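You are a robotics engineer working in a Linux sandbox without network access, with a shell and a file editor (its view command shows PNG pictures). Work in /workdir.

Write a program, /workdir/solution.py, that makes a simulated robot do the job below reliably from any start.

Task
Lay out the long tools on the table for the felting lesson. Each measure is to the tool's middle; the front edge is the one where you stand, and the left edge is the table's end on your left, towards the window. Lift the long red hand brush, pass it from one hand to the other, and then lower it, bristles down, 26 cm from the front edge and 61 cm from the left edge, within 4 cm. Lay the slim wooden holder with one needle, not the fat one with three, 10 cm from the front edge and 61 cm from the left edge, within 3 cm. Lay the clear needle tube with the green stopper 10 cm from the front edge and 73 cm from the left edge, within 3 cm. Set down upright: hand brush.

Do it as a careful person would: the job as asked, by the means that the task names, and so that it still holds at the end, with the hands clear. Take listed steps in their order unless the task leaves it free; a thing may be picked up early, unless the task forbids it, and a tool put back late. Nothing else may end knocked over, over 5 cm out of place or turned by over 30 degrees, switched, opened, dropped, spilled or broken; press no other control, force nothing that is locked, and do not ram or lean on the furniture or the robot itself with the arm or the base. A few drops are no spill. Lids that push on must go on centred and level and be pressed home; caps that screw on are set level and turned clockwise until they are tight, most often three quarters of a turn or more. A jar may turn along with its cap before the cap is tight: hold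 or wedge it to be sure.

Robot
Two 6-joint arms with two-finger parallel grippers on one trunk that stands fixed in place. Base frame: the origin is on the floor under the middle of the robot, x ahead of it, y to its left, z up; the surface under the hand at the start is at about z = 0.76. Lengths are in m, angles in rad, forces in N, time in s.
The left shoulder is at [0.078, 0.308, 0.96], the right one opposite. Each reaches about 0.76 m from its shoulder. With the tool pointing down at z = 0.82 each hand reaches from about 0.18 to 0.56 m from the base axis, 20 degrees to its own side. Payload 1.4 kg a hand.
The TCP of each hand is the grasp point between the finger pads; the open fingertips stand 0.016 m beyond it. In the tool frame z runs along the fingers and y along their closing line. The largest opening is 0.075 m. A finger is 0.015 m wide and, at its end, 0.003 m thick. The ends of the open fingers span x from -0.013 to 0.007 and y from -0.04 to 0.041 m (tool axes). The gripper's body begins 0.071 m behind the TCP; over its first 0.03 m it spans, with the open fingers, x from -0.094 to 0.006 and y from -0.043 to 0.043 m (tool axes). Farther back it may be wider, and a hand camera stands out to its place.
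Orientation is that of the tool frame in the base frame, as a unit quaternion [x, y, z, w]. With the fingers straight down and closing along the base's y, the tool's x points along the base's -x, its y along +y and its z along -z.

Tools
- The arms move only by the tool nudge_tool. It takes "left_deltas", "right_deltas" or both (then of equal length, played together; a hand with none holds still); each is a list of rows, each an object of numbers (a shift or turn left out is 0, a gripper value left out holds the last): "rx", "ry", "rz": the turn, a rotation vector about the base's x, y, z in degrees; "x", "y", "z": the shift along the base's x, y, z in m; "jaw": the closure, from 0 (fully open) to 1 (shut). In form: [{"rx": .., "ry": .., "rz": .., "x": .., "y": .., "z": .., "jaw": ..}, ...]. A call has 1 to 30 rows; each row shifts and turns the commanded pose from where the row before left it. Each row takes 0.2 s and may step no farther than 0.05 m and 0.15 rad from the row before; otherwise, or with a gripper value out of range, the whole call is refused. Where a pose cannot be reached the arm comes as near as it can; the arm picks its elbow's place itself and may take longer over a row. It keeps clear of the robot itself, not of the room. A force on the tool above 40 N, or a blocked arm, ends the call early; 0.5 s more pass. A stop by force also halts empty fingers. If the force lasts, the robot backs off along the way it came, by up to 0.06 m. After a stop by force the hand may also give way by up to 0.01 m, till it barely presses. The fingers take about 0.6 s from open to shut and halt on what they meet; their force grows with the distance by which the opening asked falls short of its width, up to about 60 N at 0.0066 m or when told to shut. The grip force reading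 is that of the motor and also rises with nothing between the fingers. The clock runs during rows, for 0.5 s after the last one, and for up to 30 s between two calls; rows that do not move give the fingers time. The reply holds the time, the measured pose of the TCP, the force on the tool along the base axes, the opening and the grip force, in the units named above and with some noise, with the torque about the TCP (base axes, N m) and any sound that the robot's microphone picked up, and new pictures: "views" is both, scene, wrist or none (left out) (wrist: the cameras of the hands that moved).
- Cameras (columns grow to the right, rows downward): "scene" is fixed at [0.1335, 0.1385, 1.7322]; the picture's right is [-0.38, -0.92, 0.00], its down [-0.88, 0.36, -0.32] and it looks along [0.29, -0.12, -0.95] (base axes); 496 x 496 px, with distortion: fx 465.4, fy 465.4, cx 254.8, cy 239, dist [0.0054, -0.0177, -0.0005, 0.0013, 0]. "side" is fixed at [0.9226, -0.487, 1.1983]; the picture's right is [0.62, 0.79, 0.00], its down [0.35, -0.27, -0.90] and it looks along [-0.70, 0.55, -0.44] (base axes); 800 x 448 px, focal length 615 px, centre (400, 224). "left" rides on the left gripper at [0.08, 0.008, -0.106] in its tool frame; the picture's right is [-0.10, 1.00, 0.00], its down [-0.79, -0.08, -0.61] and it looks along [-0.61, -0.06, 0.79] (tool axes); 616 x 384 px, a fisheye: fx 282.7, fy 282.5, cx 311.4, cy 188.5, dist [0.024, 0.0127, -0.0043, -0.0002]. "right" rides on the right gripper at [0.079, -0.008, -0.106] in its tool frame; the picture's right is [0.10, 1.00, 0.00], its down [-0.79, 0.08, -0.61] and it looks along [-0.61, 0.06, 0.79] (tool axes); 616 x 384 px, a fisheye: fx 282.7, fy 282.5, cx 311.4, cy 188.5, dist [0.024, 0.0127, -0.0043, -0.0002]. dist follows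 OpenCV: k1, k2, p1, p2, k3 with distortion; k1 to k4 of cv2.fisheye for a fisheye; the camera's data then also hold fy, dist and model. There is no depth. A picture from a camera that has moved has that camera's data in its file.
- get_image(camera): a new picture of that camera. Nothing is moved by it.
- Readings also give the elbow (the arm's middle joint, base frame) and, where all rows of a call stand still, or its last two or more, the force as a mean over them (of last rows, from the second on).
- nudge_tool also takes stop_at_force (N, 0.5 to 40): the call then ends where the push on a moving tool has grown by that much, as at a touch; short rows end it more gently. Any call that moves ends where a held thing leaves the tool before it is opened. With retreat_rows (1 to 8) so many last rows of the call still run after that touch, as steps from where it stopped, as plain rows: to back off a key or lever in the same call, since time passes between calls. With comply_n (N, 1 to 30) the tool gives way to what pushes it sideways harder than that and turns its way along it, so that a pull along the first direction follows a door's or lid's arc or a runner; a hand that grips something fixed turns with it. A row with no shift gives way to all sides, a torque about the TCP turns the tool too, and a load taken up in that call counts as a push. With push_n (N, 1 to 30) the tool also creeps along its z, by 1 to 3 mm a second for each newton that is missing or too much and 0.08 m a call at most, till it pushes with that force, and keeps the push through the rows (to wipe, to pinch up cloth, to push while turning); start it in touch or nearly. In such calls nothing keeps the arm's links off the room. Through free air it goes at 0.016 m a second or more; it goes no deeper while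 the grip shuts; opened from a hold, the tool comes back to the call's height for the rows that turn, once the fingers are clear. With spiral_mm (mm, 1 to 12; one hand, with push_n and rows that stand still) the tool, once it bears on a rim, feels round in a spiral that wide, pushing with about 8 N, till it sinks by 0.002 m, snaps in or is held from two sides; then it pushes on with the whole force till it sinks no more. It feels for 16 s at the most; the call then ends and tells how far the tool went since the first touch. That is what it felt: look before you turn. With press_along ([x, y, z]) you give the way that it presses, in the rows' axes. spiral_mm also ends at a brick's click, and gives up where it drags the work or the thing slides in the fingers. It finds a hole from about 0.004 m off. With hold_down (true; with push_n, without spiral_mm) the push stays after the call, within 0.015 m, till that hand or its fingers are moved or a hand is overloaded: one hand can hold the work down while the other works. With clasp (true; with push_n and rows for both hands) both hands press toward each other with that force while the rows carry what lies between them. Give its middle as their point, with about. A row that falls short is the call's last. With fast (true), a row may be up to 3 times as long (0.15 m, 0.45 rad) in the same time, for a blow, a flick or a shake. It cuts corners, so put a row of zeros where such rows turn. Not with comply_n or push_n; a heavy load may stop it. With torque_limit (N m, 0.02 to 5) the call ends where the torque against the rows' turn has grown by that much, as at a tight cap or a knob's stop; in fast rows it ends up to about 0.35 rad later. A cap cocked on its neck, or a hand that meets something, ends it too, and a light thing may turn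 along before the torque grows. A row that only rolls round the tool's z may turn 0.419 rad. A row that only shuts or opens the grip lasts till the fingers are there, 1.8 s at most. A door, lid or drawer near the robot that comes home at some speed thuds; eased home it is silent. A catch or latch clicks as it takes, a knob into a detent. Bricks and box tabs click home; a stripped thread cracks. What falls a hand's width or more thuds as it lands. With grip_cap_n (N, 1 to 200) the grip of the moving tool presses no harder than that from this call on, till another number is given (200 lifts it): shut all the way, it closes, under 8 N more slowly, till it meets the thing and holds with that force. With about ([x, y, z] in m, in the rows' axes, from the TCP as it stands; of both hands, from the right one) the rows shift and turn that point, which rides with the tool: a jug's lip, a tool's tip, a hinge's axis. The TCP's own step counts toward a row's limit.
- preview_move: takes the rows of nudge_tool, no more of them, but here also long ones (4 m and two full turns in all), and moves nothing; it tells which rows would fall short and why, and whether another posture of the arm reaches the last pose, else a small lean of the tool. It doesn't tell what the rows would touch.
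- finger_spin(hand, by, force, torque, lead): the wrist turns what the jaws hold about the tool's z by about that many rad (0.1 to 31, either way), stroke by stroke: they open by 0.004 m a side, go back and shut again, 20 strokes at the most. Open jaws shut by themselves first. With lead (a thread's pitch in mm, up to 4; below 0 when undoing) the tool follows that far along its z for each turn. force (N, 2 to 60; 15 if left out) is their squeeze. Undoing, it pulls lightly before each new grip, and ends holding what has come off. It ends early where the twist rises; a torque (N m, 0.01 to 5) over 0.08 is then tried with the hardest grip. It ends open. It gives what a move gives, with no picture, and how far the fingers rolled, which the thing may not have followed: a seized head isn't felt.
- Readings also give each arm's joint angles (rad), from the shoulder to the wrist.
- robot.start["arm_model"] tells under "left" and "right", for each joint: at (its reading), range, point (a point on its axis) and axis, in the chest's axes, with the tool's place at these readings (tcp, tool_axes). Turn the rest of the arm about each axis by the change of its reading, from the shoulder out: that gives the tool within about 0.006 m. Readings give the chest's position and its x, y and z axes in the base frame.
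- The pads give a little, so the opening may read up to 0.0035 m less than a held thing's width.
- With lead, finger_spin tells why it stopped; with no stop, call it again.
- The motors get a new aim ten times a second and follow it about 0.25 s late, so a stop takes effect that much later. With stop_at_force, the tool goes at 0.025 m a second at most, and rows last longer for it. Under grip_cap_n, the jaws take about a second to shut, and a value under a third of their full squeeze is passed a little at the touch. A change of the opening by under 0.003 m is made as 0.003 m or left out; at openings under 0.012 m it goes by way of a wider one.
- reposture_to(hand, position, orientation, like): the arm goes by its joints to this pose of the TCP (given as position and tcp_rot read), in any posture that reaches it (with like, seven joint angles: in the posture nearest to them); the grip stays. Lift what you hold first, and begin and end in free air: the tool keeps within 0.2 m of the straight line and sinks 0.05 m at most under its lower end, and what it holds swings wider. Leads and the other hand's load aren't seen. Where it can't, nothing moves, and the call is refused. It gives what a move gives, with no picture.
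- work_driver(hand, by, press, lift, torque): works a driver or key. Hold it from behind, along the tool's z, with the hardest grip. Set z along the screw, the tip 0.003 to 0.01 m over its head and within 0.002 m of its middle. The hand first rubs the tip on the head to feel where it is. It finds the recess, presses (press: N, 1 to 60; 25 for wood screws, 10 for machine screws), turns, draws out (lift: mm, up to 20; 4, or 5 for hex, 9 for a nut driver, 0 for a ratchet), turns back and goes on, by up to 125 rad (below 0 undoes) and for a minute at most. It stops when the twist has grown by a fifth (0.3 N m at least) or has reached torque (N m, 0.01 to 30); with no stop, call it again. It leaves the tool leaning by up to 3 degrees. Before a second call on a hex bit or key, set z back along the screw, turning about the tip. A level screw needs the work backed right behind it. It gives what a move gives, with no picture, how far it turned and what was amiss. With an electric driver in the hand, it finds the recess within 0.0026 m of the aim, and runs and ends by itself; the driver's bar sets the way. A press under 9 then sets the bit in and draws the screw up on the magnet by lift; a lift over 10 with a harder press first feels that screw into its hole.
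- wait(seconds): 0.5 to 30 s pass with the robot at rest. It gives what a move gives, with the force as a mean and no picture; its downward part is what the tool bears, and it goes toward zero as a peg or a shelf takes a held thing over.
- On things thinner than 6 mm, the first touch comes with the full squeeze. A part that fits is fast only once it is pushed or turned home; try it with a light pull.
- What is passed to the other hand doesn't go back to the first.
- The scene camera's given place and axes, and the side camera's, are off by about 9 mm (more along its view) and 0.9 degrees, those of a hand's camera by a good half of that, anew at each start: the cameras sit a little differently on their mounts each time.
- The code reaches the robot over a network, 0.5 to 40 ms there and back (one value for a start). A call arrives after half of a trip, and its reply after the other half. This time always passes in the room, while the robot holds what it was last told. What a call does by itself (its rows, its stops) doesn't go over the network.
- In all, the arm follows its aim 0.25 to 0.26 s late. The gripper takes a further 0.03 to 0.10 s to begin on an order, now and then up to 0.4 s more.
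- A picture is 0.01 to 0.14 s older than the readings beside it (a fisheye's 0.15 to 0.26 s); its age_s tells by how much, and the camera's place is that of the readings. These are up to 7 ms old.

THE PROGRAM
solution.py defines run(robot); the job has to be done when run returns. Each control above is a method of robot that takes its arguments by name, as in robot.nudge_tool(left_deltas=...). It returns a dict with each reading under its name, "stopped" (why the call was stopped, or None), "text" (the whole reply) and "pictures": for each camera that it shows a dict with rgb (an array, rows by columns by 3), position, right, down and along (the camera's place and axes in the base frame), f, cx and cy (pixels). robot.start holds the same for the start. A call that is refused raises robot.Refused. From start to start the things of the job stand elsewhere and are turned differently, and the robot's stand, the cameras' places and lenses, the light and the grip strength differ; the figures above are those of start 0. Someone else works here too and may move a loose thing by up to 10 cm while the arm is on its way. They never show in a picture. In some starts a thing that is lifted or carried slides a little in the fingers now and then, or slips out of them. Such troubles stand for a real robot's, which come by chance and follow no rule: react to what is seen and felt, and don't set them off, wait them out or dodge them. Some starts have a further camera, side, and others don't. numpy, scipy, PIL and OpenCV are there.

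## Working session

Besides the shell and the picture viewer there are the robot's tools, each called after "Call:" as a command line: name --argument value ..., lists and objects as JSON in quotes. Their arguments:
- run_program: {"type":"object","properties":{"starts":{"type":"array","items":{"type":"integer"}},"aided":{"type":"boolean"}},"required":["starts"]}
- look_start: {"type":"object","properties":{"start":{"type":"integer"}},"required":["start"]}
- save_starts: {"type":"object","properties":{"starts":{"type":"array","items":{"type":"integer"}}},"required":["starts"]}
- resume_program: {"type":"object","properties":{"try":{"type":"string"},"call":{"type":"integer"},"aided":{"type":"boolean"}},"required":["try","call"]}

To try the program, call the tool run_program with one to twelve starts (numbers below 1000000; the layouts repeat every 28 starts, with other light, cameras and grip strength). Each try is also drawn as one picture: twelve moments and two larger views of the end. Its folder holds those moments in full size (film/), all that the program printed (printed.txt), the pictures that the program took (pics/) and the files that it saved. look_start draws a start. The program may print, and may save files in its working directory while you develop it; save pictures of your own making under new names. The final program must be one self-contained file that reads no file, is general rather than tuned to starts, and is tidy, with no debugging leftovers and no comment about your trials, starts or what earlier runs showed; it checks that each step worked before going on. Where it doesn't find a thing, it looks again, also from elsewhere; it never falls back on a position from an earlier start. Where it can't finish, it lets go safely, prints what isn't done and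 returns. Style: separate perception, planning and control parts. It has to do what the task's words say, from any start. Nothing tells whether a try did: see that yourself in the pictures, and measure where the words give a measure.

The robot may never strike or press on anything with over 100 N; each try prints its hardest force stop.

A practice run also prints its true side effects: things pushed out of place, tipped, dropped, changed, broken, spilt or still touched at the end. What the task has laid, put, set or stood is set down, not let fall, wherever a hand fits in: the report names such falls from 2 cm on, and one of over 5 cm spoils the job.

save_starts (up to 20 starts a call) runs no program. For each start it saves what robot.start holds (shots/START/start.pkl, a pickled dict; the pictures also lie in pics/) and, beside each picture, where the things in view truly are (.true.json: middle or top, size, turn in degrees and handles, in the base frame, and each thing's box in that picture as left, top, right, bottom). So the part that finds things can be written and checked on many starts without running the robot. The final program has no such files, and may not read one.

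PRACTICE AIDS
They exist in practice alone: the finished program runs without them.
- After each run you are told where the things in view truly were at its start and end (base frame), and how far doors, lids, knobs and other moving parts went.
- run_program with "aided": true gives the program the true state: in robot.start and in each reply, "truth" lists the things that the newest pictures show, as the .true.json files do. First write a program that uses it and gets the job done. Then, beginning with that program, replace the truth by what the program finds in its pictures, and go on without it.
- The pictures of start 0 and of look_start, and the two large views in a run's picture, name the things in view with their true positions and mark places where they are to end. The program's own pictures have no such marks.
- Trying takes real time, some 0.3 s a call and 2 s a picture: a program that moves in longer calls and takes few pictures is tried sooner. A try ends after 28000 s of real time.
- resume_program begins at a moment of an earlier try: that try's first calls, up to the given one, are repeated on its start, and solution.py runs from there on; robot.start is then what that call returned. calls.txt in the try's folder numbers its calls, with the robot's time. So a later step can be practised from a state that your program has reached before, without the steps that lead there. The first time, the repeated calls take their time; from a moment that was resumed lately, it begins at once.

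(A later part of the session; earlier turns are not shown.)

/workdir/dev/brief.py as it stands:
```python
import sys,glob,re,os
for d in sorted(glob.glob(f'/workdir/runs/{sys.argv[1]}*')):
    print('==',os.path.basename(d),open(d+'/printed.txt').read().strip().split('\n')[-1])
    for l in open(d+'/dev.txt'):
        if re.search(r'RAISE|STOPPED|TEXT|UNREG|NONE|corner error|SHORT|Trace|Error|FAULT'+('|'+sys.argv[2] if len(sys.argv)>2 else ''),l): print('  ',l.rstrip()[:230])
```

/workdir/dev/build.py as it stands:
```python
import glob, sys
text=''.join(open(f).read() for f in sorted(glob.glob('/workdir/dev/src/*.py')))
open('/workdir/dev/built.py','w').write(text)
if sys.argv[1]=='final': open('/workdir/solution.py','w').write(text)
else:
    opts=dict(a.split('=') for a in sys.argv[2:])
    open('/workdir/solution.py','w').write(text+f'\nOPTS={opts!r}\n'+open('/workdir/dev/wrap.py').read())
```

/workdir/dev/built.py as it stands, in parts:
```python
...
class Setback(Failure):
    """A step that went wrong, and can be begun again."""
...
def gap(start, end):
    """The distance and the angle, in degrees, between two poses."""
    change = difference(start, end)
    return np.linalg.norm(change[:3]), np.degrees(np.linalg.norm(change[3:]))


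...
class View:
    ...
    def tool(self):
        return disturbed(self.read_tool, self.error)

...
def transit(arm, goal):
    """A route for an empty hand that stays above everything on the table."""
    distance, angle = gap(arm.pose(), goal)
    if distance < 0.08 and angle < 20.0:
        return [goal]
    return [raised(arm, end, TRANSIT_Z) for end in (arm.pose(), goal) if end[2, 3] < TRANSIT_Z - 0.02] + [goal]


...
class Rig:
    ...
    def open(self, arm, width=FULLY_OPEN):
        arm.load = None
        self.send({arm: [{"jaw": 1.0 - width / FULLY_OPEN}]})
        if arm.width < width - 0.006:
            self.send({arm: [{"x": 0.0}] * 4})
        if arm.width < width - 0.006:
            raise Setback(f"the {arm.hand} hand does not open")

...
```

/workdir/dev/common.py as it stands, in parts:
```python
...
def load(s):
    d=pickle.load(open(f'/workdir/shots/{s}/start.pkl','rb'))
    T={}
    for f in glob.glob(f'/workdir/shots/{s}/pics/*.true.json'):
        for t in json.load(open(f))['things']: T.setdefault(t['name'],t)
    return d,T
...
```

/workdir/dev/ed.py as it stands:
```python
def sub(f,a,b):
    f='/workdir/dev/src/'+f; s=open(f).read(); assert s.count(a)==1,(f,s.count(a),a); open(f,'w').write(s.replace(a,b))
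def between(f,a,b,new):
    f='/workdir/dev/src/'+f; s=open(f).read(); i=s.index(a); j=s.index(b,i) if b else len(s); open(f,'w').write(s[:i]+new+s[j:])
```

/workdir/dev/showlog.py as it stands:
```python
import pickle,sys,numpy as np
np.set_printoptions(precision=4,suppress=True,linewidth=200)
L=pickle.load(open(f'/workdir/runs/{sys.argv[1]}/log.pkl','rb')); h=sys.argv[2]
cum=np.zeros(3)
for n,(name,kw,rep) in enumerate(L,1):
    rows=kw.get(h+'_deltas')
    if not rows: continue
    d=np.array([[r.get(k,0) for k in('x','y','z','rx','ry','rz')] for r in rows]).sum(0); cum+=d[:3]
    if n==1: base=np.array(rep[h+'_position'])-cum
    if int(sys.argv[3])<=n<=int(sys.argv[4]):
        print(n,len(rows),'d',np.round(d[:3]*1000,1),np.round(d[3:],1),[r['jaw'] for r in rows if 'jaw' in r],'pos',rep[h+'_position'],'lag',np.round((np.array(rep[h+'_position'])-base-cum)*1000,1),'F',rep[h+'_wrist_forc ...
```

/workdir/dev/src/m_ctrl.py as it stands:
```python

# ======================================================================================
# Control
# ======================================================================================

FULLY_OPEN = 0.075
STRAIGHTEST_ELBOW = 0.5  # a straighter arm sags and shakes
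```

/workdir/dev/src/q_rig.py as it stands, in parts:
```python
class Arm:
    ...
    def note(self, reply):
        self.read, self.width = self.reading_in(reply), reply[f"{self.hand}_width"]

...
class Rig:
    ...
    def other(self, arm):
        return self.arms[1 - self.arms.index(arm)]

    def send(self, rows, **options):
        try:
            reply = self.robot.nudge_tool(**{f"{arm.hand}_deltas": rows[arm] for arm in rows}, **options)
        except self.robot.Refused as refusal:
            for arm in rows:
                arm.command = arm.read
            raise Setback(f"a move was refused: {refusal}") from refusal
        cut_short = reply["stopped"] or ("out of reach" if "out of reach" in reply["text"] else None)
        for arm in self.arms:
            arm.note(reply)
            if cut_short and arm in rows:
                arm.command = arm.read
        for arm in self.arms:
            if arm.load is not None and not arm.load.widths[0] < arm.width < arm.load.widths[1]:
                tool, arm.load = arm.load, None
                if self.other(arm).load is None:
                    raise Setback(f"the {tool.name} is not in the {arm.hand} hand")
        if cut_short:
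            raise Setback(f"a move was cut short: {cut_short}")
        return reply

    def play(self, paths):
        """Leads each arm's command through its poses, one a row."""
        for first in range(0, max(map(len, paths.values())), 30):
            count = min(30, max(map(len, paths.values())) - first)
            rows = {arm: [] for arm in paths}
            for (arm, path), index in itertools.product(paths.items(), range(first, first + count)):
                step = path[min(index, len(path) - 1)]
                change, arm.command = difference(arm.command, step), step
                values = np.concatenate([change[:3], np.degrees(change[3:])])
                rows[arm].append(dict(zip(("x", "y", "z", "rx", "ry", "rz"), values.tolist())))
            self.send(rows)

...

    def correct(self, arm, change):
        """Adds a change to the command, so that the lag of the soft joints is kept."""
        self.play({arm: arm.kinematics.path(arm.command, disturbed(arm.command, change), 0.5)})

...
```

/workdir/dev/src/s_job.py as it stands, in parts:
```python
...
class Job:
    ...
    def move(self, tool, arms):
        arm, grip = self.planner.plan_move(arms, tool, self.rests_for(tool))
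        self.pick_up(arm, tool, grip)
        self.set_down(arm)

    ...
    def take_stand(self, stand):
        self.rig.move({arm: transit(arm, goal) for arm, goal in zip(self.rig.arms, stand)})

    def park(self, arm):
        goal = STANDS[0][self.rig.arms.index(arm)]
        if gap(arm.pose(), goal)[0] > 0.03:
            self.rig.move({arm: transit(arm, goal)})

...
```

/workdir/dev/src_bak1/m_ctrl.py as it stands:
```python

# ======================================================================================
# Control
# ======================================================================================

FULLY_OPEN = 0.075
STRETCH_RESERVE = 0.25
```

```bash
cd /workdir; cat dev/src/b_view.py dev/src/c_map.py
```

```text
# ======================================================================================
# Perception: pictures and the map of the table
# ======================================================================================

CELL = 0.0015
FIXED_CAMERA_DOUBT = np.array([0.008] * 3 + [np.radians(0.9)] * 3)
HAND_DOUBT = np.array([0.005] * 3 + [np.radians(3.0)] * 3)


def blur(image, sigma):
    return cv2.GaussianBlur(np.asarray(image, np.float32), (0, 0), sigma)


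def masked_blur(image, mask, sigma):
    """The local mean of an image over the pixels of a mask."""
    mask = mask.astype(np.float32)
    mask = mask[..., None] * np.ones(image.shape[2], np.float32) if image.ndim == 3 else mask
    return blur(image * mask, sigma) / (blur(mask, sigma) + 1e-4)


def grown(mask, cells):
    disc = cv2.getStructuringElement(cv2.MORPH_ELLIPSE, (2 * cells + 1,) * 2)
    return cv2.dilate(mask.astype(np.uint8), disc) > 0


def shrunk(mask, cells):
    return ~grown(~mask, cells)


def sample(image, pixels):
    """The image's values at a 2-D array of pixels; 0 outside of it."""
    return cv2.remap(np.asarray(image, np.float32), pixels.astype(np.float32), None,
                     cv2.INTER_LINEAR)


class View:
    """A picture, with its lens and with the error of the pose that was read for it."""

    def __init__(self, picture, read_tool=None, mount_shift=np.zeros(3)):
        self.rgb = np.asarray(picture["rgb"], np.float32)
        self.focal = np.array([picture["f"], picture.get("fy", picture["f"])], float)
        self.middle = np.array([picture["cx"], picture["cy"]], float)
        self.dist = np.array(picture.get("dist", np.zeros(5)), float)
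        self.fisheye = picture.get("model") == "fisheye"
        self.read_camera = pose(picture["position"])
        axes = np.array([picture["right"], picture["down"], picture["along"]]).T
        self.read_camera[:3, :3] = Rotation.from_matrix(axes).as_matrix()
        self.read_tool = read_tool
        self.on_hand = read_tool is not None
        if self.on_hand:
            self.read_camera[:3, 3] += read_tool[:3, :3] @ mount_shift
        self.pivot = (read_tool if self.on_hand else self.read_camera)[:3, 3]
        self.doubt = HAND_DOUBT if self.on_hand else FIXED_CAMERA_DOUBT
        self.error = np.zeros(6)
        self.registered = False
        self.colours = Colours(self)

    def camera(self, error=None):
        return disturbed(self.read_camera, self.error if error is None else error, self.pivot)

    def tool(self):
        return disturbed(self.read_tool, self.error)

    def project(self, points):
        x, y, z = np.moveaxis(apply(inverse(self.camera()), points), -1, 0)
        return self.pixels_of(x, y, z)

    def pixels_of(self, x, y, z):
        """The pixels of points given in the camera's axes."""
        if self.fisheye:
            radius = np.hypot(x, y) + 1e-12
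            angle = np.minimum(np.arctan2(radius, z), 1.5)
            scale = angle * np.polyval([*self.dist[::-1], 1.0], angle * angle) / radius
            u, v = x * scale, y * scale
        else:
            k1, k2, p1, p2, k3 = self.dist
            a, b = (np.clip(c / np.maximum(z, 1e-6), -1.2, 1.2) for c in (x, y))
            square = a * a + b * b
            scale = np.polyval([k3, k2, k1, 1.0], square)
            u = a * scale + 2 * p1 * a * b + p2 * (square + 2 * a * a)
            v = b * scale + 2 * p2 * a * b + p1 * (square + 2 * b * b)
        return np.stack([u, v], -1) * self.focal + self.middle

    def rays(self, pixels):
        """The unit rays of pixels, in the camera's axes."""
        flat = ((np.reshape(pixels, (-1, 1, 2)) - self.middle) / self.focal).astype(np.float64)
        undistort = cv2.fisheye.undistortPoints if self.fisheye else cv2.undistortPoints
        rays = np.column_stack([undistort(flat, np.eye(3), self.dist)[:, 0], np.ones(len(flat))])
        return rays / np.linalg.norm(rays, axis=1, keepdims=True)

    def rays_to(self, points):
        rays = apply(inverse(self.camera()), points)
        return rays / np.linalg.norm(rays, axis=-1, keepdims=True)

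    def on_plane(self, rays, height=TABLE_Z, error=None):
        """Where rays meet a level plane."""
        camera = self.camera(error)
        rays = rays @ camera[:3, :3].T
        reach = (height - camera[2, 3]) / np.minimum(rays[:, 2], -1e-3)
        return camera[:3, 3] + rays * reach[:, None]


class Colours:
    """A picture's pixels sorted by colour, reckoned from the colour of the table's wood."""

    def __init__(self, view):
        logs = np.log(blur(view.rgb, 0.6) + 6.0)
        self.light = np.log(view.rgb.mean(2) + 6.0)
        redness, yellowness = logs[..., 0] - logs[..., 1], logs[..., 1] - logs[..., 2]
        rows, columns = np.mgrid[0:view.rgb.shape[0], 0:view.rgb.shape[1]]
        off_axis = np.hypot(columns - view.middle[0], rows - view.middle[1]) / view.focal[0]
        self.inside = off_axis < 1.08
        warm = (self.inside & (redness > 0.05) & (redness < 0.5) & (redness + yellowness > 0.17)
                & (self.light > np.log(60.0)))
        warm = warm if warm.sum() > 500 else self.inside
        bright = warm & (self.light >= np.median(self.light[warm]))
        self.redness = redness - np.median(redness[bright])
        self.yellowness = yellowness - np.median(yellowness[bright])
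        self.brightness = logs.mean(2) - np.median(logs.mean(2)[bright])
        self.red = self.inside & (self.redness > 0.38) & (self.yellowness < 0.5 * self.redness - 0.15)
        self.green = self.inside & (self.redness < -0.4) & (self.yellowness > -0.05) & (self.brightness > -1.6)
        self.dark = (self.brightness < -0.75) & (self.redness < 0.2) & (self.yellowness < 0.08)
        wood = ((np.abs(self.redness) < 0.14) & (np.abs(self.yellowness) < 0.15)
                & (self.redness + self.yellowness > -0.2) & (self.brightness > -0.95) & self.inside)
        self.wood = shrunk(blur(wood, 1.5) > 0.6, 2) & ~grown(self.red | self.dark, 3)


class Grid:
    """Square cells on a level plane: rows run along x, columns along y."""

    def __init__(self, low, high, cell=CELL):
        self.low, self.cell = np.array(low, float), cell
        self.shape = tuple(np.round((np.array(high) - low) / cell).astype(int))

    def points(self, height=TABLE_Z):
        cells = np.moveaxis(np.indices(self.shape), 0, -1)
        return self.place(cells, height)

    def place(self, cells, height=TABLE_Z):
        flat = self.low + np.asarray(cells) * self.cell
        return np.concatenate([flat, np.full(flat.shape[:-1] + (1,), height)], -1)


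class Plan:
    """A picture redrawn as seen from straight above, on a grid at some height."""

    def __init__(self, view, grid, height=TABLE_Z):
        self.pixels = view.project(grid.points(height)).astype(np.float32)
        along_x, along_y = np.gradient(self.pixels, axis=(0, 1))
        area = np.abs(along_x[..., 0] * along_y[..., 1] - along_x[..., 1] * along_y[..., 0])
        self.finest = np.sqrt(np.maximum((along_x ** 2).sum(-1), (along_y ** 2).sum(-1))) + 1e-6
        self.sharpness = area / self.finest / grid.cell / 1000.0  # pixels per mm, at the worst
        self.seen = sample(view.colours.inside, self.pixels) > 0.99

    def draw(self, image):
        """The image on the grid, smoothed where a cell covers several pixels."""
        share = np.clip((self.finest - 1.2) / 2.0, 0.0, 1.0)
        share = share[..., None] if image.ndim == 3 else share
        return (1 - share) * sample(image, self.pixels) + share * sample(blur(image, 1.4), self.pixels)


class Grain:
    """The wood grain of the table with even contrast, and how well each cell of it is known."""

    def __init__(self, pattern, weight):
        self.pattern, self.weight = pattern.astype(np.float32), weight.astype(np.float32)

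    @classmethod
    def of(cls, view, grid, on_table):
        plan = Plan(view, grid)
        known = (sample(view.colours.wood, plan.pixels) > 0.99) & (plan.sharpness > 0.22) & on_table
        light = plan.draw(view.colours.light)
        band = masked_blur(light, known, 0.9) - masked_blur(light, known, 5.0)
        band = np.clip(band / (np.sqrt(masked_blur(band * band, known, 10.0)) + 0.004), -2.5, 2.5)
        return cls(band * known, known * np.minimum(plan.sharpness, 0.9) ** 2)

    def match(self, other, reach, half=20, limit=140):
        """Patches of this grain found in another: their cells, shifts and weighting matrices."""
        mine, theirs = (self.weight > 0).astype(np.float32), (other.weight > 0).astype(np.float32)
        share = cv2.blur(mine * theirs, (2 * half + 1,) * 2)
        share[:half], share[-half:], share[:, :half], share[:, -half:] = 0, 0, 0, 0
        stride = max(12, int(np.sqrt((share > 0.6).sum() / limit)))
        pattern, known = np.pad(other.pattern, reach), np.pad(theirs, reach)
        cells, shifts, weights = [], [], []
        for row, column in np.argwhere(share[::stride, ::stride] > 0.6) * stride:
            patch = np.s_[row - half:row + half + 1, column - half:column + half + 1]
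            window = np.s_[row - half:row + half + 2 * reach + 1,
                           column - half:column + half + 2 * reach + 1]
            peak = correlation_peak(self.pattern[patch], mine[patch], pattern[window], known[window])
            if peak is not None:
                cells.append((row, column))
                shifts.append(peak[0] - reach)
                weights.append(peak[1])
        return np.reshape(cells, (-1, 2)), np.reshape(shifts, (-1, 2)), np.reshape(weights, (-1, 2, 2))


def correlation_peak(patch, patch_known, window, window_known):
    """Where a patch fits best in a window, and a matrix that weighs misses of that place."""
    def slide(big, small):
        return cv2.matchTemplate(big, small, cv2.TM_CCORR)

    energy = slide(window * window, patch_known) * slide(window_known, patch * patch)
    score = slide(window, patch) / np.sqrt(np.maximum(energy, (0.35 * patch.size) ** 2))
    row, column = np.unravel_index(np.argmax(score), score.shape)
    top = score[row, column]
    if top < 0.4 or not (0 < row < score.shape[0] - 1 and 0 < column < score.shape[1] - 1):
        return None
    near = score[row - 1:row + 2, column - 1:column + 2].astype(float)
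    slope = np.array([near[2, 1] - near[0, 1], near[1, 2] - near[1, 0]]) / 2
    twist = (near[0, 2] + near[2, 0] - near[0, 0] - near[2, 2]) / 4
    bend = np.array([[2 * top - near[0, 1] - near[2, 1], twist],
                     [twist, 2 * top - near[1, 0] - near[1, 2]]])
    sizes, ways = np.linalg.eigh(bend)
    if sizes[0] <= 1e-4:
        return None
    spread = np.hypot(0.25, 0.15 * np.sqrt(max(1.0 - top, 0.05) / sizes)) * CELL
    offset = np.clip(np.linalg.solve(bend, slope), -1.0, 1.0)
    return np.array([row, column]) + offset, ways.T / spread[:, None]

EDGE_EVIDENCE = 1.0


class TableMap:
    """The table's grain and edges, pieced together from pictures; it registers further ones."""

    def __init__(self):
        self.grid = Grid((0.12, -0.70), (0.90, 0.90))
        self.on_table = np.ones(self.grid.shape, bool)
        self.total = np.zeros(self.grid.shape, np.float32)
        self.weight = np.zeros(self.grid.shape, np.float32)
        self.random = np.random.default_rng(0)

    def grain_of(self, view):
        return Grain.of(view, self.grid, self.on_table)

    def add(self, view, share=1.0):
        grain = self.grain_of(view)
        self.total += share * grain.pattern * grain.weight
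        self.weight += share * grain.weight

    def build(self, views):
        """Registers the views with the first and with each other; returns those that fit."""
        placed, waiting = views[:1], list(views[1:])
        self.redraw(placed)
        for view in waiting * 2:
            if not view.registered and self.register(view, looseness=(5.0, 1.3)):
                self.add(view)
                placed.append(view)
        for _ in range(2 if len(placed) > 1 else 0):
            self.adjust(placed)
        self.redraw(placed)
        return placed

    def redraw(self, views):
        self.total[:], self.weight[:] = 0.0, 0.0
        for view in views:
            view.registered = True
            self.add(view)

    def register(self, view, looseness=(1.5, 1.0)):
        """Finds the error of a view's pose; tells whether enough of the grain agrees with it."""
        doubt = view.doubt * np.repeat(looseness, 3)
        known = Grain(self.total / np.maximum(self.weight, 1e-6), self.weight)
        guess = view.error
        for reach, tolerance in ((50, 0.005), (8, 0.003), (4, 0.002)):
            cells, shifts, weights = self.grain_of(view).match(known, reach)
            if len(cells) < 8:
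                break
            rays = view.rays_to(self.grid.place(cells))
            targets = self.grid.place(cells + shifts)

            def misses(error):
                return (view.on_plane(rays, error=error) - targets)[:, :2]

            start, agree = self.consensus(misses, view.error, doubt, tolerance)
            if agree.sum() < 8:
                break
            view.error = least_squares(
                lambda error: np.concatenate([weighted(weights, misses(error))[agree].ravel(),
                                              error / doubt]),
                start, loss="soft_l1", x_scale=doubt).x
            view.support = (agree.sum(), len(agree))
        else:
            view.registered = agree.mean() > 0.45 and np.abs(view.error / doubt).max() < 4.0
        if not view.registered:
            view.error = guess
        return view.registered

    def consensus(self, misses, error, doubt, tolerance):
        """The pose error on which most matches agree, and which matches these are."""
        now = misses(error)
        rates = np.stack([(misses(error + step) - now) / 0.01 for step in 0.01 * np.diag(doubt)], -1)
        picks = self.random.integers(len(now), size=(1500, 3))
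        picked = rates[picks].reshape(-1, 6, 6) / 0.002
        wanted = -now[picks].reshape(-1, 6, 1) / 0.002
        across = picked.transpose(0, 2, 1)
        steps = np.linalg.solve(across @ picked + np.eye(6), across @ wanted)[..., 0]
        left = np.linalg.norm(now + np.einsum("nij,kj->kni", rates, steps), axis=2)
        best = np.argmax(np.maximum(1.0 - (left / (1.5 * tolerance)) ** 2, 0.0).sum(1))
        return error + steps[best] * doubt, left[best] < 1.5 * tolerance

    def adjust(self, views):
        """Spreads the errors over all views, so that their readings together fix the frame."""
        grains = [self.grain_of(view) for view in views]
        ties = []
        for i, j in itertools.combinations(range(len(views)), 2):
            cells, shifts, weights = grains[i].match(grains[j], 4, limit=70)
            if len(cells) >= 6:
                ties.append((i, views[i].rays_to(self.grid.place(cells)),
                             j, views[j].rays_to(self.grid.place(cells + shifts)), weights))
        doubts = np.array([view.doubt for view in views])

        def residuals(scaled):
            errors = scaled.reshape(-1, 6) * doubts
            parts = [scaled]
            for i, rays_i, j, rays_j, weights in ties:
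                miss = weighted(weights, views[i].on_plane(rays_i, error=errors[i])[:, :2]
                                - views[j].on_plane(rays_j, error=errors[j])[:, :2])
                parts.append((0.5 * miss / (1.0 + (miss ** 2).sum(1, keepdims=True) / 4) ** 0.35).ravel())
            return np.concatenate(parts)

        start = np.array([view.error for view in views]) / doubts
        best = least_squares(residuals, start.ravel(), max_nfev=25).x.reshape(-1, 6)
        for view, error in zip(views, best * doubts):
            view.error = error

    def find_corner(self, views):
        """The pose of the table's front left corner (x into the table, y off its end), or None."""
        points = self.grid.points()
        slopes = np.zeros((2,) + self.grid.shape, np.float32)
        for view in views:
            plan = Plan(view, self.grid)
            usable = shrunk(plan.seen & (plan.sharpness > 0.2), 4)
            light = blur(plan.draw(view.colours.light), 1.2)
            slopes += np.clip(np.gradient(light), -0.05, 0.05) * usable
        agreement = self.agreement(views)
        for axis, inward in ((0, 14), (1, -14)):
            inner, outer = np.roll(agreement, -inward, axis), np.roll(agreement, inward, axis)
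            slopes[axis] *= np.clip(inner - outer, 0.0, 0.5)
        front_evidence, front, skew = self.strongest_line(
            slopes[0], points[..., 0], points[..., 1], np.arange(-0.1, 0.1, 0.002))
        depth = points[..., 0] - front - skew * points[..., 1]
        strip = (depth > 0.01) & (depth < 0.28) & (points[..., 1] > 0.3)
        left_evidence, left, _ = self.strongest_line(
            -slopes[1] * strip, points[..., 1], depth - 0.14, -skew + np.arange(-0.02, 0.021, 0.005))
        if min(front_evidence, left_evidence) < EDGE_EVIDENCE:
            return None
        left += 0.14 * skew
        corner = pose((front + skew * left, left, TABLE_Z), -np.degrees(np.arctan(skew)))
        inside = apply(inverse(corner), points)
        self.on_table = (inside[..., 0] > 0.002) & (inside[..., 1] < -0.002)
        return corner

    def agreement(self, views):
        """How alike the views' grain is, cell by cell: high on the table, nil off it."""
        patterns = np.array([self.grain_of(view).pattern for view in views])
        count = (patterns != 0).sum(0)
        products = patterns.sum(0) ** 2 - (patterns ** 2).sum(0)
        return blur(products, 7.0) / (blur(count * (count - 1), 7.0) + 0.5)

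    @staticmethod
    def strongest_line(slope, across, along, skews):
        """The line across = offset + skew * along with the most slope: (that sum, offset, skew)."""
        cells = np.nonzero(slope)
        best = (0.0, 0.0, 0.0)
        for skew in skews:
            bins = np.maximum((across[cells] - skew * along[cells]) / CELL + 0.5, 0.0).astype(int)
            sums = ndimage.gaussian_filter1d(np.bincount(bins, slope[cells], minlength=1), 0.8)
            best = max(best, (sums.max(), sums.argmax() * CELL, skew))
        return best


def weighted(weights, misses):
    return np.einsum("nij,nj->ni", weights, misses)
```

```bash
cd /workdir; python dev/brief.py 013; echo; grep -n -B12 -A14 "RAISE" runs/013_start9/dev.txt | cut -c1-220; echo; grep -n -B10 -A14 "RAISE" runs/013_start16/dev.txt | cut -c1-260
```

```text
== 013_start1 calls 118 sim 219.7 real 439
   [  7   13.1]   corner error [-0.5 -2.5  0. ] [ 0.  0. -0.]
== 013_start10 calls 131 sim 224.2 real 446
   [  7   13.7]   corner error [-2.  4.  0.] [ 0.  0. -0.]
   [ 27   66.6]   moved right [ 0.468 -0.002  0.923] h90 l29 b0 13mm 3.2deg w0.0217 SHORT
   [ 42   98.5]   moved left [0.549 0.178 0.867] h-90 l23 b2 18mm 2.7deg w0.0357 SHORT
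== 013_start13 calls 112 sim 210.4 real 416
   [  7   13.4]   corner error [-3.3  1.2  0. ] [0.  0.  0.1]
   [ 23   62.0]   moved right [ 0.468 -0.054  0.923] h90 l29 b0 18mm 3.8deg w0.0217 SHORT
== 013_start14 calls 133 sim 238.1 real 429
   [  7   13.9]   corner error [-2.  -0.5  0. ] [ 0.  0. -0.]
== 013_start16 calls 127 sim 224.0 real 434
   [  7   12.7]   corner error [-0.5 -6.   0. ] [ 0.  0. -0.]
   [ 36   83.6] TEXT ["right hand out of reach, approached as far as the arm can: row 1 (row 1: the arm can't take that pose from this posture; short by 0.0 m and 0.052 rad)"]
   [ 36   83.6] RAISE Setback a move was cut short: out of reach
   [ 40   91.8]   moved right [ 0.27 -0.4   1.  ] h-0 l2 b0 16mm 0.6deg w0.0748 SHORT
   [ 67  133.7]   moved right [ 0.381 -0.202  0.866] h-90 l10 b0 20mm 0.7deg w0.0748 SHORT
   [ 69  136.9]   moved right [ 0.381 -0.21   0.821] h-90 l10 b-0 20mm 0.4deg w0.0748 SHORT
   [ 79  156.2]   moved right [0.387 0.044 0.816] h-0 l10 b0 18mm 0.8deg w0.0093 SHORT
   [ 96  179.7]   moved right [ 0.454 -0.203  0.866] h0 l10 b0 19mm 0.5deg w0.0751 SHORT
   [ 98  182.9]   moved right [ 0.461 -0.203  0.821] h0 l10 b0 21mm 0.7deg w0.0751 SHORT
   [125  223.1]   moved right [ 0.27 -0.4   1.  ] h-0 l2 b0 16mm 0.7deg w0.0751 SHORT
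== 013_start18 calls 125 sim 224.6 real 432
   [  7   13.2]   corner error [-3.7  6.9  0. ] [0.  0.  0.2]
   [ 24   63.3]   moved right [ 0.479 -0.068  0.911] h90 l22 b0 17mm 2.7deg w0.0357 SHORT
== 013_start4 calls 123 sim 223.7 real 440
   [  7   13.5]   corner error [-2.5  3.   0. ] [ 0.  0. -0.]
   [ 23   61.7]   moved right [ 0.478 -0.051  0.924] h90 l29 b0 19mm 3.5deg w0.0216 SHORT
== 013_start5 calls 130 sim 223.6 real 426
   [  7   14.7]   corner error [-2.   0.5  0. ] [ 0.  0. -0.]
== 013_start6 calls 145 sim 233.6 real 469
   [  7   14.3]   corner error [-2.   4.5  0. ] [ 0.  0. -0.]
== 013_start7 calls 135 sim 230.6 real 448
   [  7   14.7]   corner error [1.5 0.  0. ] [ 0.  0. -0.]
== 013_start8 calls 121 sim 225.1 real 425
   [  7   13.2]   corner error [-3.1 -0.6  0. ] [0.  0.  0.2]
   [ 38   96.7]   moved right [0.531 0.001 0.876] h70 l36 b1 14mm 3.3deg w0.0218 SHORT
== 013_start9 calls 123 sim 232.1 real 418
   [  7   13.1]   corner error [ 0.4 -0.4  0. ] [ 0.   0.  -0.2]
   [ 23   61.8]   moved right [ 0.468 -0.055  0.924] h90 l29 b0 18mm 3.6deg w0.0217 SHORT
   [ 58  127.3] RAISE Setback the slim needle holder has moved

53-[ 42   98.5]   settled left [0.535 0.07  0.828] h-80 l30 b-1 [-0.5  0.9 -1.2] [0.2 0.3 0.2] lag [-5.9  5.2 -6.5] [2.1 0.9 0.3]
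54-[ 49  104.4]   lowered left [0.535 0.07  0.808] h-80 l30 b-1 [-0.5  0.6  2.1] [0.1 0.  0.1] lag [-1.1  1.3 -0.1] [0.1 0.  0.1] [2.5, -2.0, 0.1]
55-[ 52  108.0]   moved left [0.528 0.116 0.889] h-80 l30 b-1 10mm 0.8deg w0.0616 
56-[ 55  109.8]   look left [0.526 0.117 0.88 ] h-80 l29 b-1 err [-3.6  0.4  1.3] [-1.7  0.2  2.3] (np.int64(153), 153) 
57-[ 55  109.8]   look right [ 0.269 -0.398  0.999] h1 l2 b2 err [-1.5  2.2 -1.1] [ 0.4 -0.2  3.3] (np.int64(156), 157) 
58-[ 55  109.8]   find hand brush [ 0.547 -0.     0.76 ] y99.9 p0.0 r-0.2  TRUE(55) [ 0.546 -0.     0.799] y100.0 t0 z[0.76, 0.838]
59-[ 55  109.8] SEE_TO slim needle holder
60-[ 55  109.8] PICK_UP right slim needle holder 
61-[ 56  120.8]   moved left [0.27 0.46 1.  ] h-0 l2 b0 2mm 0.5deg w0.0747 
62-[ 57  126.4]   moved right [ 0.378 -0.283  0.866] h87 l10 b0 5mm 0.7deg w0.0748 
63-[ 58  127.3]   look right [ 0.384 -0.283  0.872] h86 l9 b-1 err [1.  2.1 0.9] [-0.4 -0.4  3. ] (np.int64(156), 156) 
64-[ 58  127.3]   find slim needle holder [ 0.379 -0.269  0.766] y-90.1 p0.0 r0.0  TRUE(58) [ 0.377 -0.261  0.766] y0.0 t90 z[0.76, 0.771]
65:[ 58  127.3] RAISE Setback the slim needle holder has moved
66-[ 58  127.3] LET_GO
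67-[ 61  131.9]   moved right [ 0.382 -0.297  0.961] h86 l9 b-1 6mm 1.0deg w0.0748 
68-[ 63  137.6]   moved right [ 0.27 -0.4   1.  ] h-0 l2 b0 2mm 0.7deg w0.0748 
69-[ 65  138.5]   look left [0.276 0.464 0.997] h-0 l3 b-0 err [ 2.2 -0.5 -1.3] [-0.9 -2.5  2.5] (np.int64(133), 135) 
70-[ 65  138.5]   look right [ 0.269 -0.398  0.998] h1 l2 b1 err [-1.7  2.4 -1. ] [ 0.3 -0.1  3.3] (np.int64(158), 160) 
71-[ 65  138.5]   find slim needle holder [ 0.378 -0.267  0.766] y-90.1 p0.0 r0.0  TRUE(65) [ 0.377 -0.261  0.766] y0.0 t90 z[0.76, 0.771]
72-[ 65  138.5] PICK_UP right slim needle holder 
73-[ 66  147.9]   moved right [ 0.378 -0.249  0.866] h-90 l10 b0 6mm 0.9deg w0.0748 
74-[ 67  148.8]   look right [ 0.379 -0.249  0.871] h-91 l10 b1 err [-4.8  1.7  0.1] [ 0.1 -0.   3. ] (np.int64(140), 140) 
75-[ 67  148.8]   find slim needle holder [ 0.378 -0.267  0.766] y-90.1 p0.0 r0.0  TRUE(67) [ 0.377 -0.261  0.766] y0.0 t90 z[0.76, 0.771]
76-[ 68  150.9]   moved right [ 0.378 -0.257  0.821] h-90 l10 b0 7mm 1.1deg w0.0748 
77-[ 69  151.8]   look right [ 0.382 -0.253  0.827] h-90 l10 b1 err [-4.6  3.1  0.4] [0.2 0.  3.2] (np.int64(148), 148) 
78-[ 69  151.8]   find slim needle holder [ 0.378 -0.267  0.766] y-90.1 p0.0 r0.0  TRUE(69) [ 0.377 -0.261  0.766] y0.0 t90 z[0.76, 0.771]
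79-[ 72  155.8]   settled right [ 0.378 -0.264  0.797] h-90 l10 b0 [-0.5 -0.3 -1. ] [0.  0.2 0.1] lag [0.7 2.1 2.7] [ 0.2 -0.4  0.2]

31-[ 29   70.9]   expected [ 0.465 -0.01   0.842] y-90.4 p-2.1 r-1.3 grip [ 0.077 -0.     0.05 ] h180 l29 b0
32-[ 29   70.9]   measured [ 0.464 -0.014  0.838] y-90.4 p-5.3 r-1.6 grip [0.075 0.    0.05 ] h-180 l32 b-0 mid [ 0.465 -0.011  0.877]  TRUE(29) [ 0.464 -0.014  0.877] y-90.0 t6 z[0.825, 0.93]
33-[ 30   74.4]   moved left [0.467 0.076 0.931] h-91 l41 b-2 4mm 0.8deg w0.0751 
34-[ 32   75.3]   look left [0.47  0.078 0.933] h-90 l41 b-1 err [-1.3 -7.1 -0.1] [ 0.6 -3.6  0.6] (np.int64(147), 148) 
35-[ 32   75.3]   look right [ 0.465 -0.085  0.895] h90 l27 b1 err [0.1 2.8 2.5] [ 2.8 -2.9  0. ] (np.int64(146), 148) 
36-[ 32   75.3]   expected [ 0.464 -0.014  0.838] y-90.4 p-5.3 r-1.6 grip [0.075 0.    0.05 ] h-180 l32 b-0
37-[ 32   75.3]   measured [ 0.464 -0.015  0.838] y-90.4 p-5.4 r-1.9 grip [0.075 0.    0.05 ] h-180 l32 b-1 mid [ 0.465 -0.011  0.877]  TRUE(32) [ 0.464 -0.014  0.877] y-90.0 t6 z[0.825, 0.93]
38-[ 34   79.9]   settled left [0.466 0.046 0.897] h-91 l41 b-2 [-0.5 -0.4  0.3] [-0.3  0.4  0.1] lag [1.9 2.  5.4] [-0.2 -0.5 -0. ]
39-[ 35   81.4]   shut left 0.0217 59.1 [-0.055  0.     0.064] h-0 l36 b0
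40-[ 36   83.6] TEXT ["right hand out of reach, approached as far as the arm can: row 1 (row 1: the arm can't take that pose from this posture; short by 0.0 m and 0.052 rad)"]
41:[ 36   83.6] RAISE Setback a move was cut short: out of reach
42-[ 36   83.6] LET_GO
43-[ 38   86.0]   moved right [ 0.467 -0.125  0.975] h90 l27 b1 7mm 0.7deg w0.0748 
44-[ 40   91.8]   moved right [ 0.27 -0.4   1.  ] h-0 l2 b0 16mm 0.6deg w0.0748 SHORT
45-[ 40   91.8] SET_DOWN left
46-[ 40   91.8]   rest [0.55  0.044 0.76 ] y-80.0 p0.0 r0.0 hand [0.54  0.098 0.824] h-80 l36 b0
47-[ 41   95.3]   moved left [0.54  0.098 0.879] h-80 l36 b0 7mm 2.1deg w0.0217 
48-[ 43   96.2]   look left [0.532 0.1   0.876] h-80 l34 b-1 err [-2.9 -8.8  0.9] [ 0.8 -3.4  0.3] (np.int64(140), 144) 
49-[ 43   96.2]   look right [ 0.276 -0.401  1.008] h1 l2 b1 err [ 1.7 -3.3 -2.9] [ 0.5 -4.5 -0.1] (np.int64(131), 133) 
50-[ 43   96.2]   expected [0.54  0.047 0.811] y-80.4 p1.8 r-1.1 grip [-0.055  0.     0.064] h-0 l36 b0
51-[ 43   96.2]   measured [0.54  0.049 0.811] y-80.7 p2.7 r0.3 grip [-0.054  0.     0.063] h0 l37 b-1 mid [0.541 0.048 0.85 ]  TRUE(43) [0.54  0.045 0.849] y-81.0 t2 z[0.805, 0.894]
52-[ 47  102.4]   settled left [0.54  0.097 0.84 ] h-80 l37 b-1 [ 0.5 -0.1 -0.1] [-0.1  0.  -0.1] lag [ -8.6   6.7 -14.9] [2.6 2.3 0.4]
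53-[ 56  109.8]   lowered left [0.54  0.097 0.82 ] h-80 l37 b-1 [ 1.1 -0.8  2.5] [-0.1  0.2 -0.1] lag [-1.2  0.3  0.6] [-0.2  0.2 -0.1] [-6.5, 0.2, -0.3]
54-[ 59  113.4]   moved left [0.535 0.149 0.896] h-80 l37 b-1 11mm 1.4deg w0.0458 
55-[ 62  116.8]   moved left [0.522 0.203 0.958] h-80 l36 b-2 10mm 1.5deg w0.0748 
```

```bash
cd /workdir; grep -n "slim" runs/013_start9/dev.txt | head -5 | cut -c1-220; python dev/showlog.py 013_start16 right 30 40 | cut -c1-250; python - <<'E'
import pickle
L=pickle.load(open('/workdir/runs/013_start16/log.pkl','rb'))
for i in range(33,37):
    print(i+1,L[i][0],str(L[i][1])[:300]); print(L[i][2]['text'])
E
```

```text
12:[  9   30.7]   find slim needle holder [ 0.379 -0.264  0.766] y87.3 p0.0 r0.0  TRUE(9) [ 0.377 -0.261  0.766] y0.0 t90 z[0.76, 0.771]
59:[ 55  109.8] SEE_TO slim needle holder
60:[ 55  109.8] PICK_UP right slim needle holder 
64:[ 58  127.3]   find slim needle holder [ 0.379 -0.269  0.766] y-90.1 p0.0 r0.0  TRUE(58) [ 0.377 -0.261  0.766] y0.0 t90 z[0.76, 0.771]
65:[ 58  127.3] RAISE Setback the slim needle holder has moved
31 2 d [0. 0. 0.] [0. 0. 0.] [] pos [0.4651, -0.0874, 0.8926] lag [ -5.9  -1.7 -12.8] F [4.7, 2.5, -1.7] w 0.0357 59.0 75.3 [] 
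36 1 d [0 0 0] [0 0 0] [0.0] pos [0.4647, -0.0874, 0.8921] lag [ -6.3  -1.7 -13.3] F [-1.2, 0.3, -0.4] w 0.0748 0.1 83.6 [] 
37 1 d [0 0 0] [0 0 0] [0.0] pos [0.4647, -0.0874, 0.8921] lag [ -6.3  -1.7 -13.3] F [-0.1, -0.1, 0.6] w 0.0748 0.1 84.3 [] 
38 6 d [  1.5 -40.7  80.2] [ 0.2  0.2 -0. ] [] pos [0.4686, -0.1244, 0.9779] lag [-3.9  2.  -7.8] F [9.8, 3.3, 3.4] w 0.0748 0.1 86.0 [] 
39 1 d [0 0 0] [0 0 0] [0.0] pos [0.4685, -0.1243, 0.9795] lag [-4.   2.1 -6.2] F [4.3, 2.2, 1.4] w 0.0748 0.0 86.7 [] 
40 23 d [-198.5 -273.5   25.2] [-23.8  16.8 -86.6] [] pos [0.2743, -0.3975, 1.0114] lag [0.2 2.4 0.6] F [2.7, -0.7, 1.0] w 0.0748 0.0 91.8 [] 
34 nudge_tool {'left_deltas': [{'x': 0.00015606852919064496, 'y': 0.00040604289347162537, 'z': -0.0037035654566677234, 'rx': 0.5602073122471954, 'ry': 0.37564856789465817, 'rz': 0.43591871612256}]}
time: 79.9
left_position: [0.4675, 0.0526, 0.8971]
left_tcp_rot: [0.652, 0.666, -0.29, 0.217]
left_wrist_force: [-5.6, 1.9, 0.9]
left_moment: [0.03, 0.01, -0.07]
left_width: 0.0751
left_finger_force: 0.0
left_joint angles: [0.377, 0.707, 0.0, 1.26, 0.955, 0.855, -1.089]
left_elbow: [0.2382, 0.2291, 1.1609]
right_position: [0.4651, -0.0877, 0.8926]
right_tcp_rot: [-0.682, 0.7, 0.173, 0.123]
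right_wrist_force: [4.8, 2.1, -1.5]
right_moment: [-0.15, -0.02, -0.05]
right_width: 0.0357
right_finger_force: 58.9
right_joint angles: [0.415, 0.73, 0.0, 1.166, 1.127, 1.159, -1.103]
right_elbow: [0.2391, -0.2209, 1.1571]
left joints allow a turn about the tool's z of: [0.873, -3.316]
chest position: [0.0, 0.0, 0.96]
chest axes: [[1.0, 0.0, 0.0], [0.0, 1.0, 0.0], [0.0, 0.0, 1.0]]
35 nudge_tool {'left_deltas': [{'jaw': 1.0}, {'x': 0.0}, {'x': 0.0}], 'grip_cap_n': 200.0}
time: 81.4
left_position: [0.4683, 0.052, 0.896]
left_tcp_rot: [0.652, 0.665, -0.29, 0.22]
left_wrist_force: [-2.6, 1.2, -0.5]
left_mean force: [-1.85, 1.05, 0.55]
left_moment: [-0.01, -0.14, -0.01]
left_width: 0.0217
left_finger_force: 59.1
left_joint angles: [0.379, 0.709, 0.0, 1.265, 0.944, 0.855, -1.087]
left_elbow: [0.2379, 0.229, 1.16]
right_position: [0.465, -0.0879, 0.8926]
right_tcp_rot: [-0.682, 0.7, 0.173, 0.123]
right_wrist_force: [4.4, 1.8, -1.3]
right_mean force: [4.73, 2.3, -1.86]
right_moment: [-0.15, 0.08, 0.01]
right_width: 0.0357
right_finger_force: 59.1
right_joint angles: [0.415, 0.73, 0.0, 1.166, 1.127, 1.159, -1.103]
right_elbow: [0.2391, -0.2209, 1.1571]
left joints allow a turn about the tool's z of: [0.873, -3.316]
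chest position: [0.0, 0.0, 0.96]
chest axes: [[1.0, 0.0, 0.0], [0.0, 1.0, 0.0], [0.0, 0.0, 1.0]]
36 nudge_tool {'right_deltas': [{'jaw': 0.0}]}
time: 83.6
left_position: [0.467, 0.0554, 0.8932]
left_tcp_rot: [0.652, 0.67, -0.284, 0.211]
left_wrist_force: [0.0, 0.2, 0.4]
left_mean force: [-2.68, 1.37, 0.1]
left_moment: [0.11, 0.0, -0.05]
left_width: 0.0217
left_finger_force: 58.8
left_joint angles: [0.379, 0.71, 0.0, 1.265, 0.955, 0.873, -1.087]
left_elbow: [0.239, 0.2289, 1.1599]
right_position: [0.4647, -0.0874, 0.8921]
right_tcp_rot: [-0.682, 0.7, 0.173, 0.122]
right_wrist_force: [-1.2, 0.3, -0.4]
right_mean force: [-0.1, -0.09, 0.05]
right_moment: [0.0, -0.03, 0.0]
right_width: 0.0748
right_finger_force: 0.1
right_joint angles: [0.417, 0.731, 0.0, 1.166, 1.129, 1.161, -1.103]
right_elbow: [0.239, -0.2199, 1.1561]
right hand out of reach, approached as far as the arm can: row 1 (row 1: the arm can't take that pose from this posture; short by 0.0 m and 0.052 rad)
right joints allow a turn about the tool's z of: [3.316, -0.873]
chest position: [0.0, 0.0, 0.96]
chest axes: [[1.0, 0.0, 0.0], [0.0, 1.0, 0.0], [0.0, 0.0, 1.0]]
37 nudge_tool {'right_deltas': [{'jaw': 0.0}]}
time: 84.3
left_position: [0.4666, 0.0557, 0.8924]
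left_tcp_rot: [0.652, 0.67, -0.285, 0.21]
left_wrist_force: [-2.6, 0.4, 0.2]
left_mean force: [-1.08, 0.92, 0.05]
left_moment: [0.1, 0.0, -0.05]
left_width: 0.0217
left_finger_force: 58.9
left_joint angles: [0.379, 0.71, 0.0, 1.267, 0.955, 0.873, -1.087]
left_elbow: [0.239, 0.2289, 1.1599]
right_position: [0.4647, -0.0874, 0.8921]
right_tcp_rot: [-0.682, 0.7, 0.173, 0.122]
right_wrist_force: [-0.1, -0.1, 0.6]
right_mean force: [0.58, 0.21, 0.38]
right_moment: [0.01, -0.01, 0.02]
right_width: 0.0748
right_finger_force: 0.1
right_joint angles: [0.417, 0.731, 0.0, 1.166, 1.129, 1.161, -1.103]
right_elbow: [0.239, -0.2199, 1.1561]
right joints allow a turn about the tool's z of: [3.316, -0.873]
chest position: [0.0, 0.0, 0.96]
chest axes: [[1.0, 0.0, 0.0], [0.0, 1.0, 0.0], [0.0, 0.0, 1.0]]
```

```bash
cd /workdir/dev; cat ed.py; python - <<'E'
from ed import *
between('q_rig.py','    def send(self, rows, **options):','    def play(self, paths):','''    def send(self, rows, **options):
        moving = any(row.get(key) for row in itertools.chain(*rows.values()) for key in ROW_KEYS)
        try:
            reply = self.robot.nudge_tool(**{f"{arm.hand}_deltas": rows[arm] for arm in rows}, **options)
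        except self.robot.Refused as refusal:
            for arm in rows:
                arm.command = arm.read
            raise Setback(f"a move was refused: {refusal}") from refusal
        cut_short = reply["stopped"] or (moving and "out of reach" in reply["text"] and "out of reach")
        for arm in self.arms:
            arm.note(reply)
            if cut_short and arm in rows:
                arm.command = arm.read
        for arm in self.arms:
            if arm.load is not None and not arm.load.widths[0] < arm.width < arm.load.widths[1]:
                tool, arm.load = arm.load, None
                if self.other(arm).load is None:
                    raise Setback(f"the {tool.name} is not in the {arm.hand} hand")
        if cut_short:
            raise Setback(f"a move was cut short: {cut_short}")
        return reply

''')
sub('q_rig.py','dict(zip(("x", "y", "z", "rx", "ry", "rz"), values.tolist()))','dict(zip(ROW_KEYS, values.tolist()))')
sub('m_ctrl.py','FULLY_OPEN = 0.075\n','FULLY_OPEN = 0.075\nROW_KEYS = ("x", "y", "z", "rx", "ry", "rz")\n')
sub('q_rig.py','''    def correct(self, arm, change):''','''    def roam(self, goals):
        """Takes empty hands to poses in free air, where a hand rests close to its command."""
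        self.move({arm: transit(arm, goal) for arm, goal in goals.items()})
        for arm in goals:
            distance, angle = gap(arm.command, arm.read)
            if distance > 0.012 or angle > 2.5:
                arm.command = arm.read

    def correct(self, arm, change):''')
sub('s_job.py','self.rig.move({arm: transit(arm, goal) for arm, goal in zip(self.rig.arms, stand)})','self.rig.roam(dict(zip(self.rig.arms, stand)))')
sub('s_job.py','self.rig.move({arm: transit(arm, goal)})','self.rig.roam({arm: goal})')
E
grep -n "def send" -A8 src/q_rig.py | head -20; grep -n "def play" src/q_rig.py; grep -h "moved.*\[ *0.27" ../runs/013*/dev.txt | grep -o "[0-9]*mm [0-9.]*deg" | sort -n | uniq -c | tail -12; cd ..; python dev/build.py dev
```

```text
def sub(f,a,b):
    f='/workdir/dev/src/'+f; s=open(f).read(); assert s.count(a)==1,(f,s.count(a),a); open(f,'w').write(s.replace(a,b))
def between(f,a,b,new):
    f='/workdir/dev/src/'+f; s=open(f).read(); i=s.index(a); j=s.index(b,i) if b else len(s); open(f,'w').write(s[:i]+new+s[j:])
53:    def send(self, rows, **options):
54-        moving = any(row.get(key) for row in itertools.chain(*rows.values()) for key in ROW_KEYS)
55-        try:
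56-            reply = self.robot.nudge_tool(**{f"{arm.hand}_deltas": rows[arm] for arm in rows}, **options)
57-        except self.robot.Refused as refusal:
58-            for arm in rows:
59-                arm.command = arm.read
60-            raise Setback(f"a move was refused: {refusal}") from refusal
61-        cut_short = reply["stopped"] or (moving and "out of reach" in reply["text"] and "out of reach")
75:    def play(self, paths):
      6 3mm 0.7deg
      2 3mm 0.8deg
      1 3mm 0.9deg
      1 3mm 1.0deg
      1 4mm 0.4deg
      1 4mm 0.6deg
      1 4mm 0.8deg
      1 5mm 0.3deg
      1 5mm 0.4deg
      1 5mm 0.8deg
      1 16mm 0.6deg
      1 16mm 0.7deg
```

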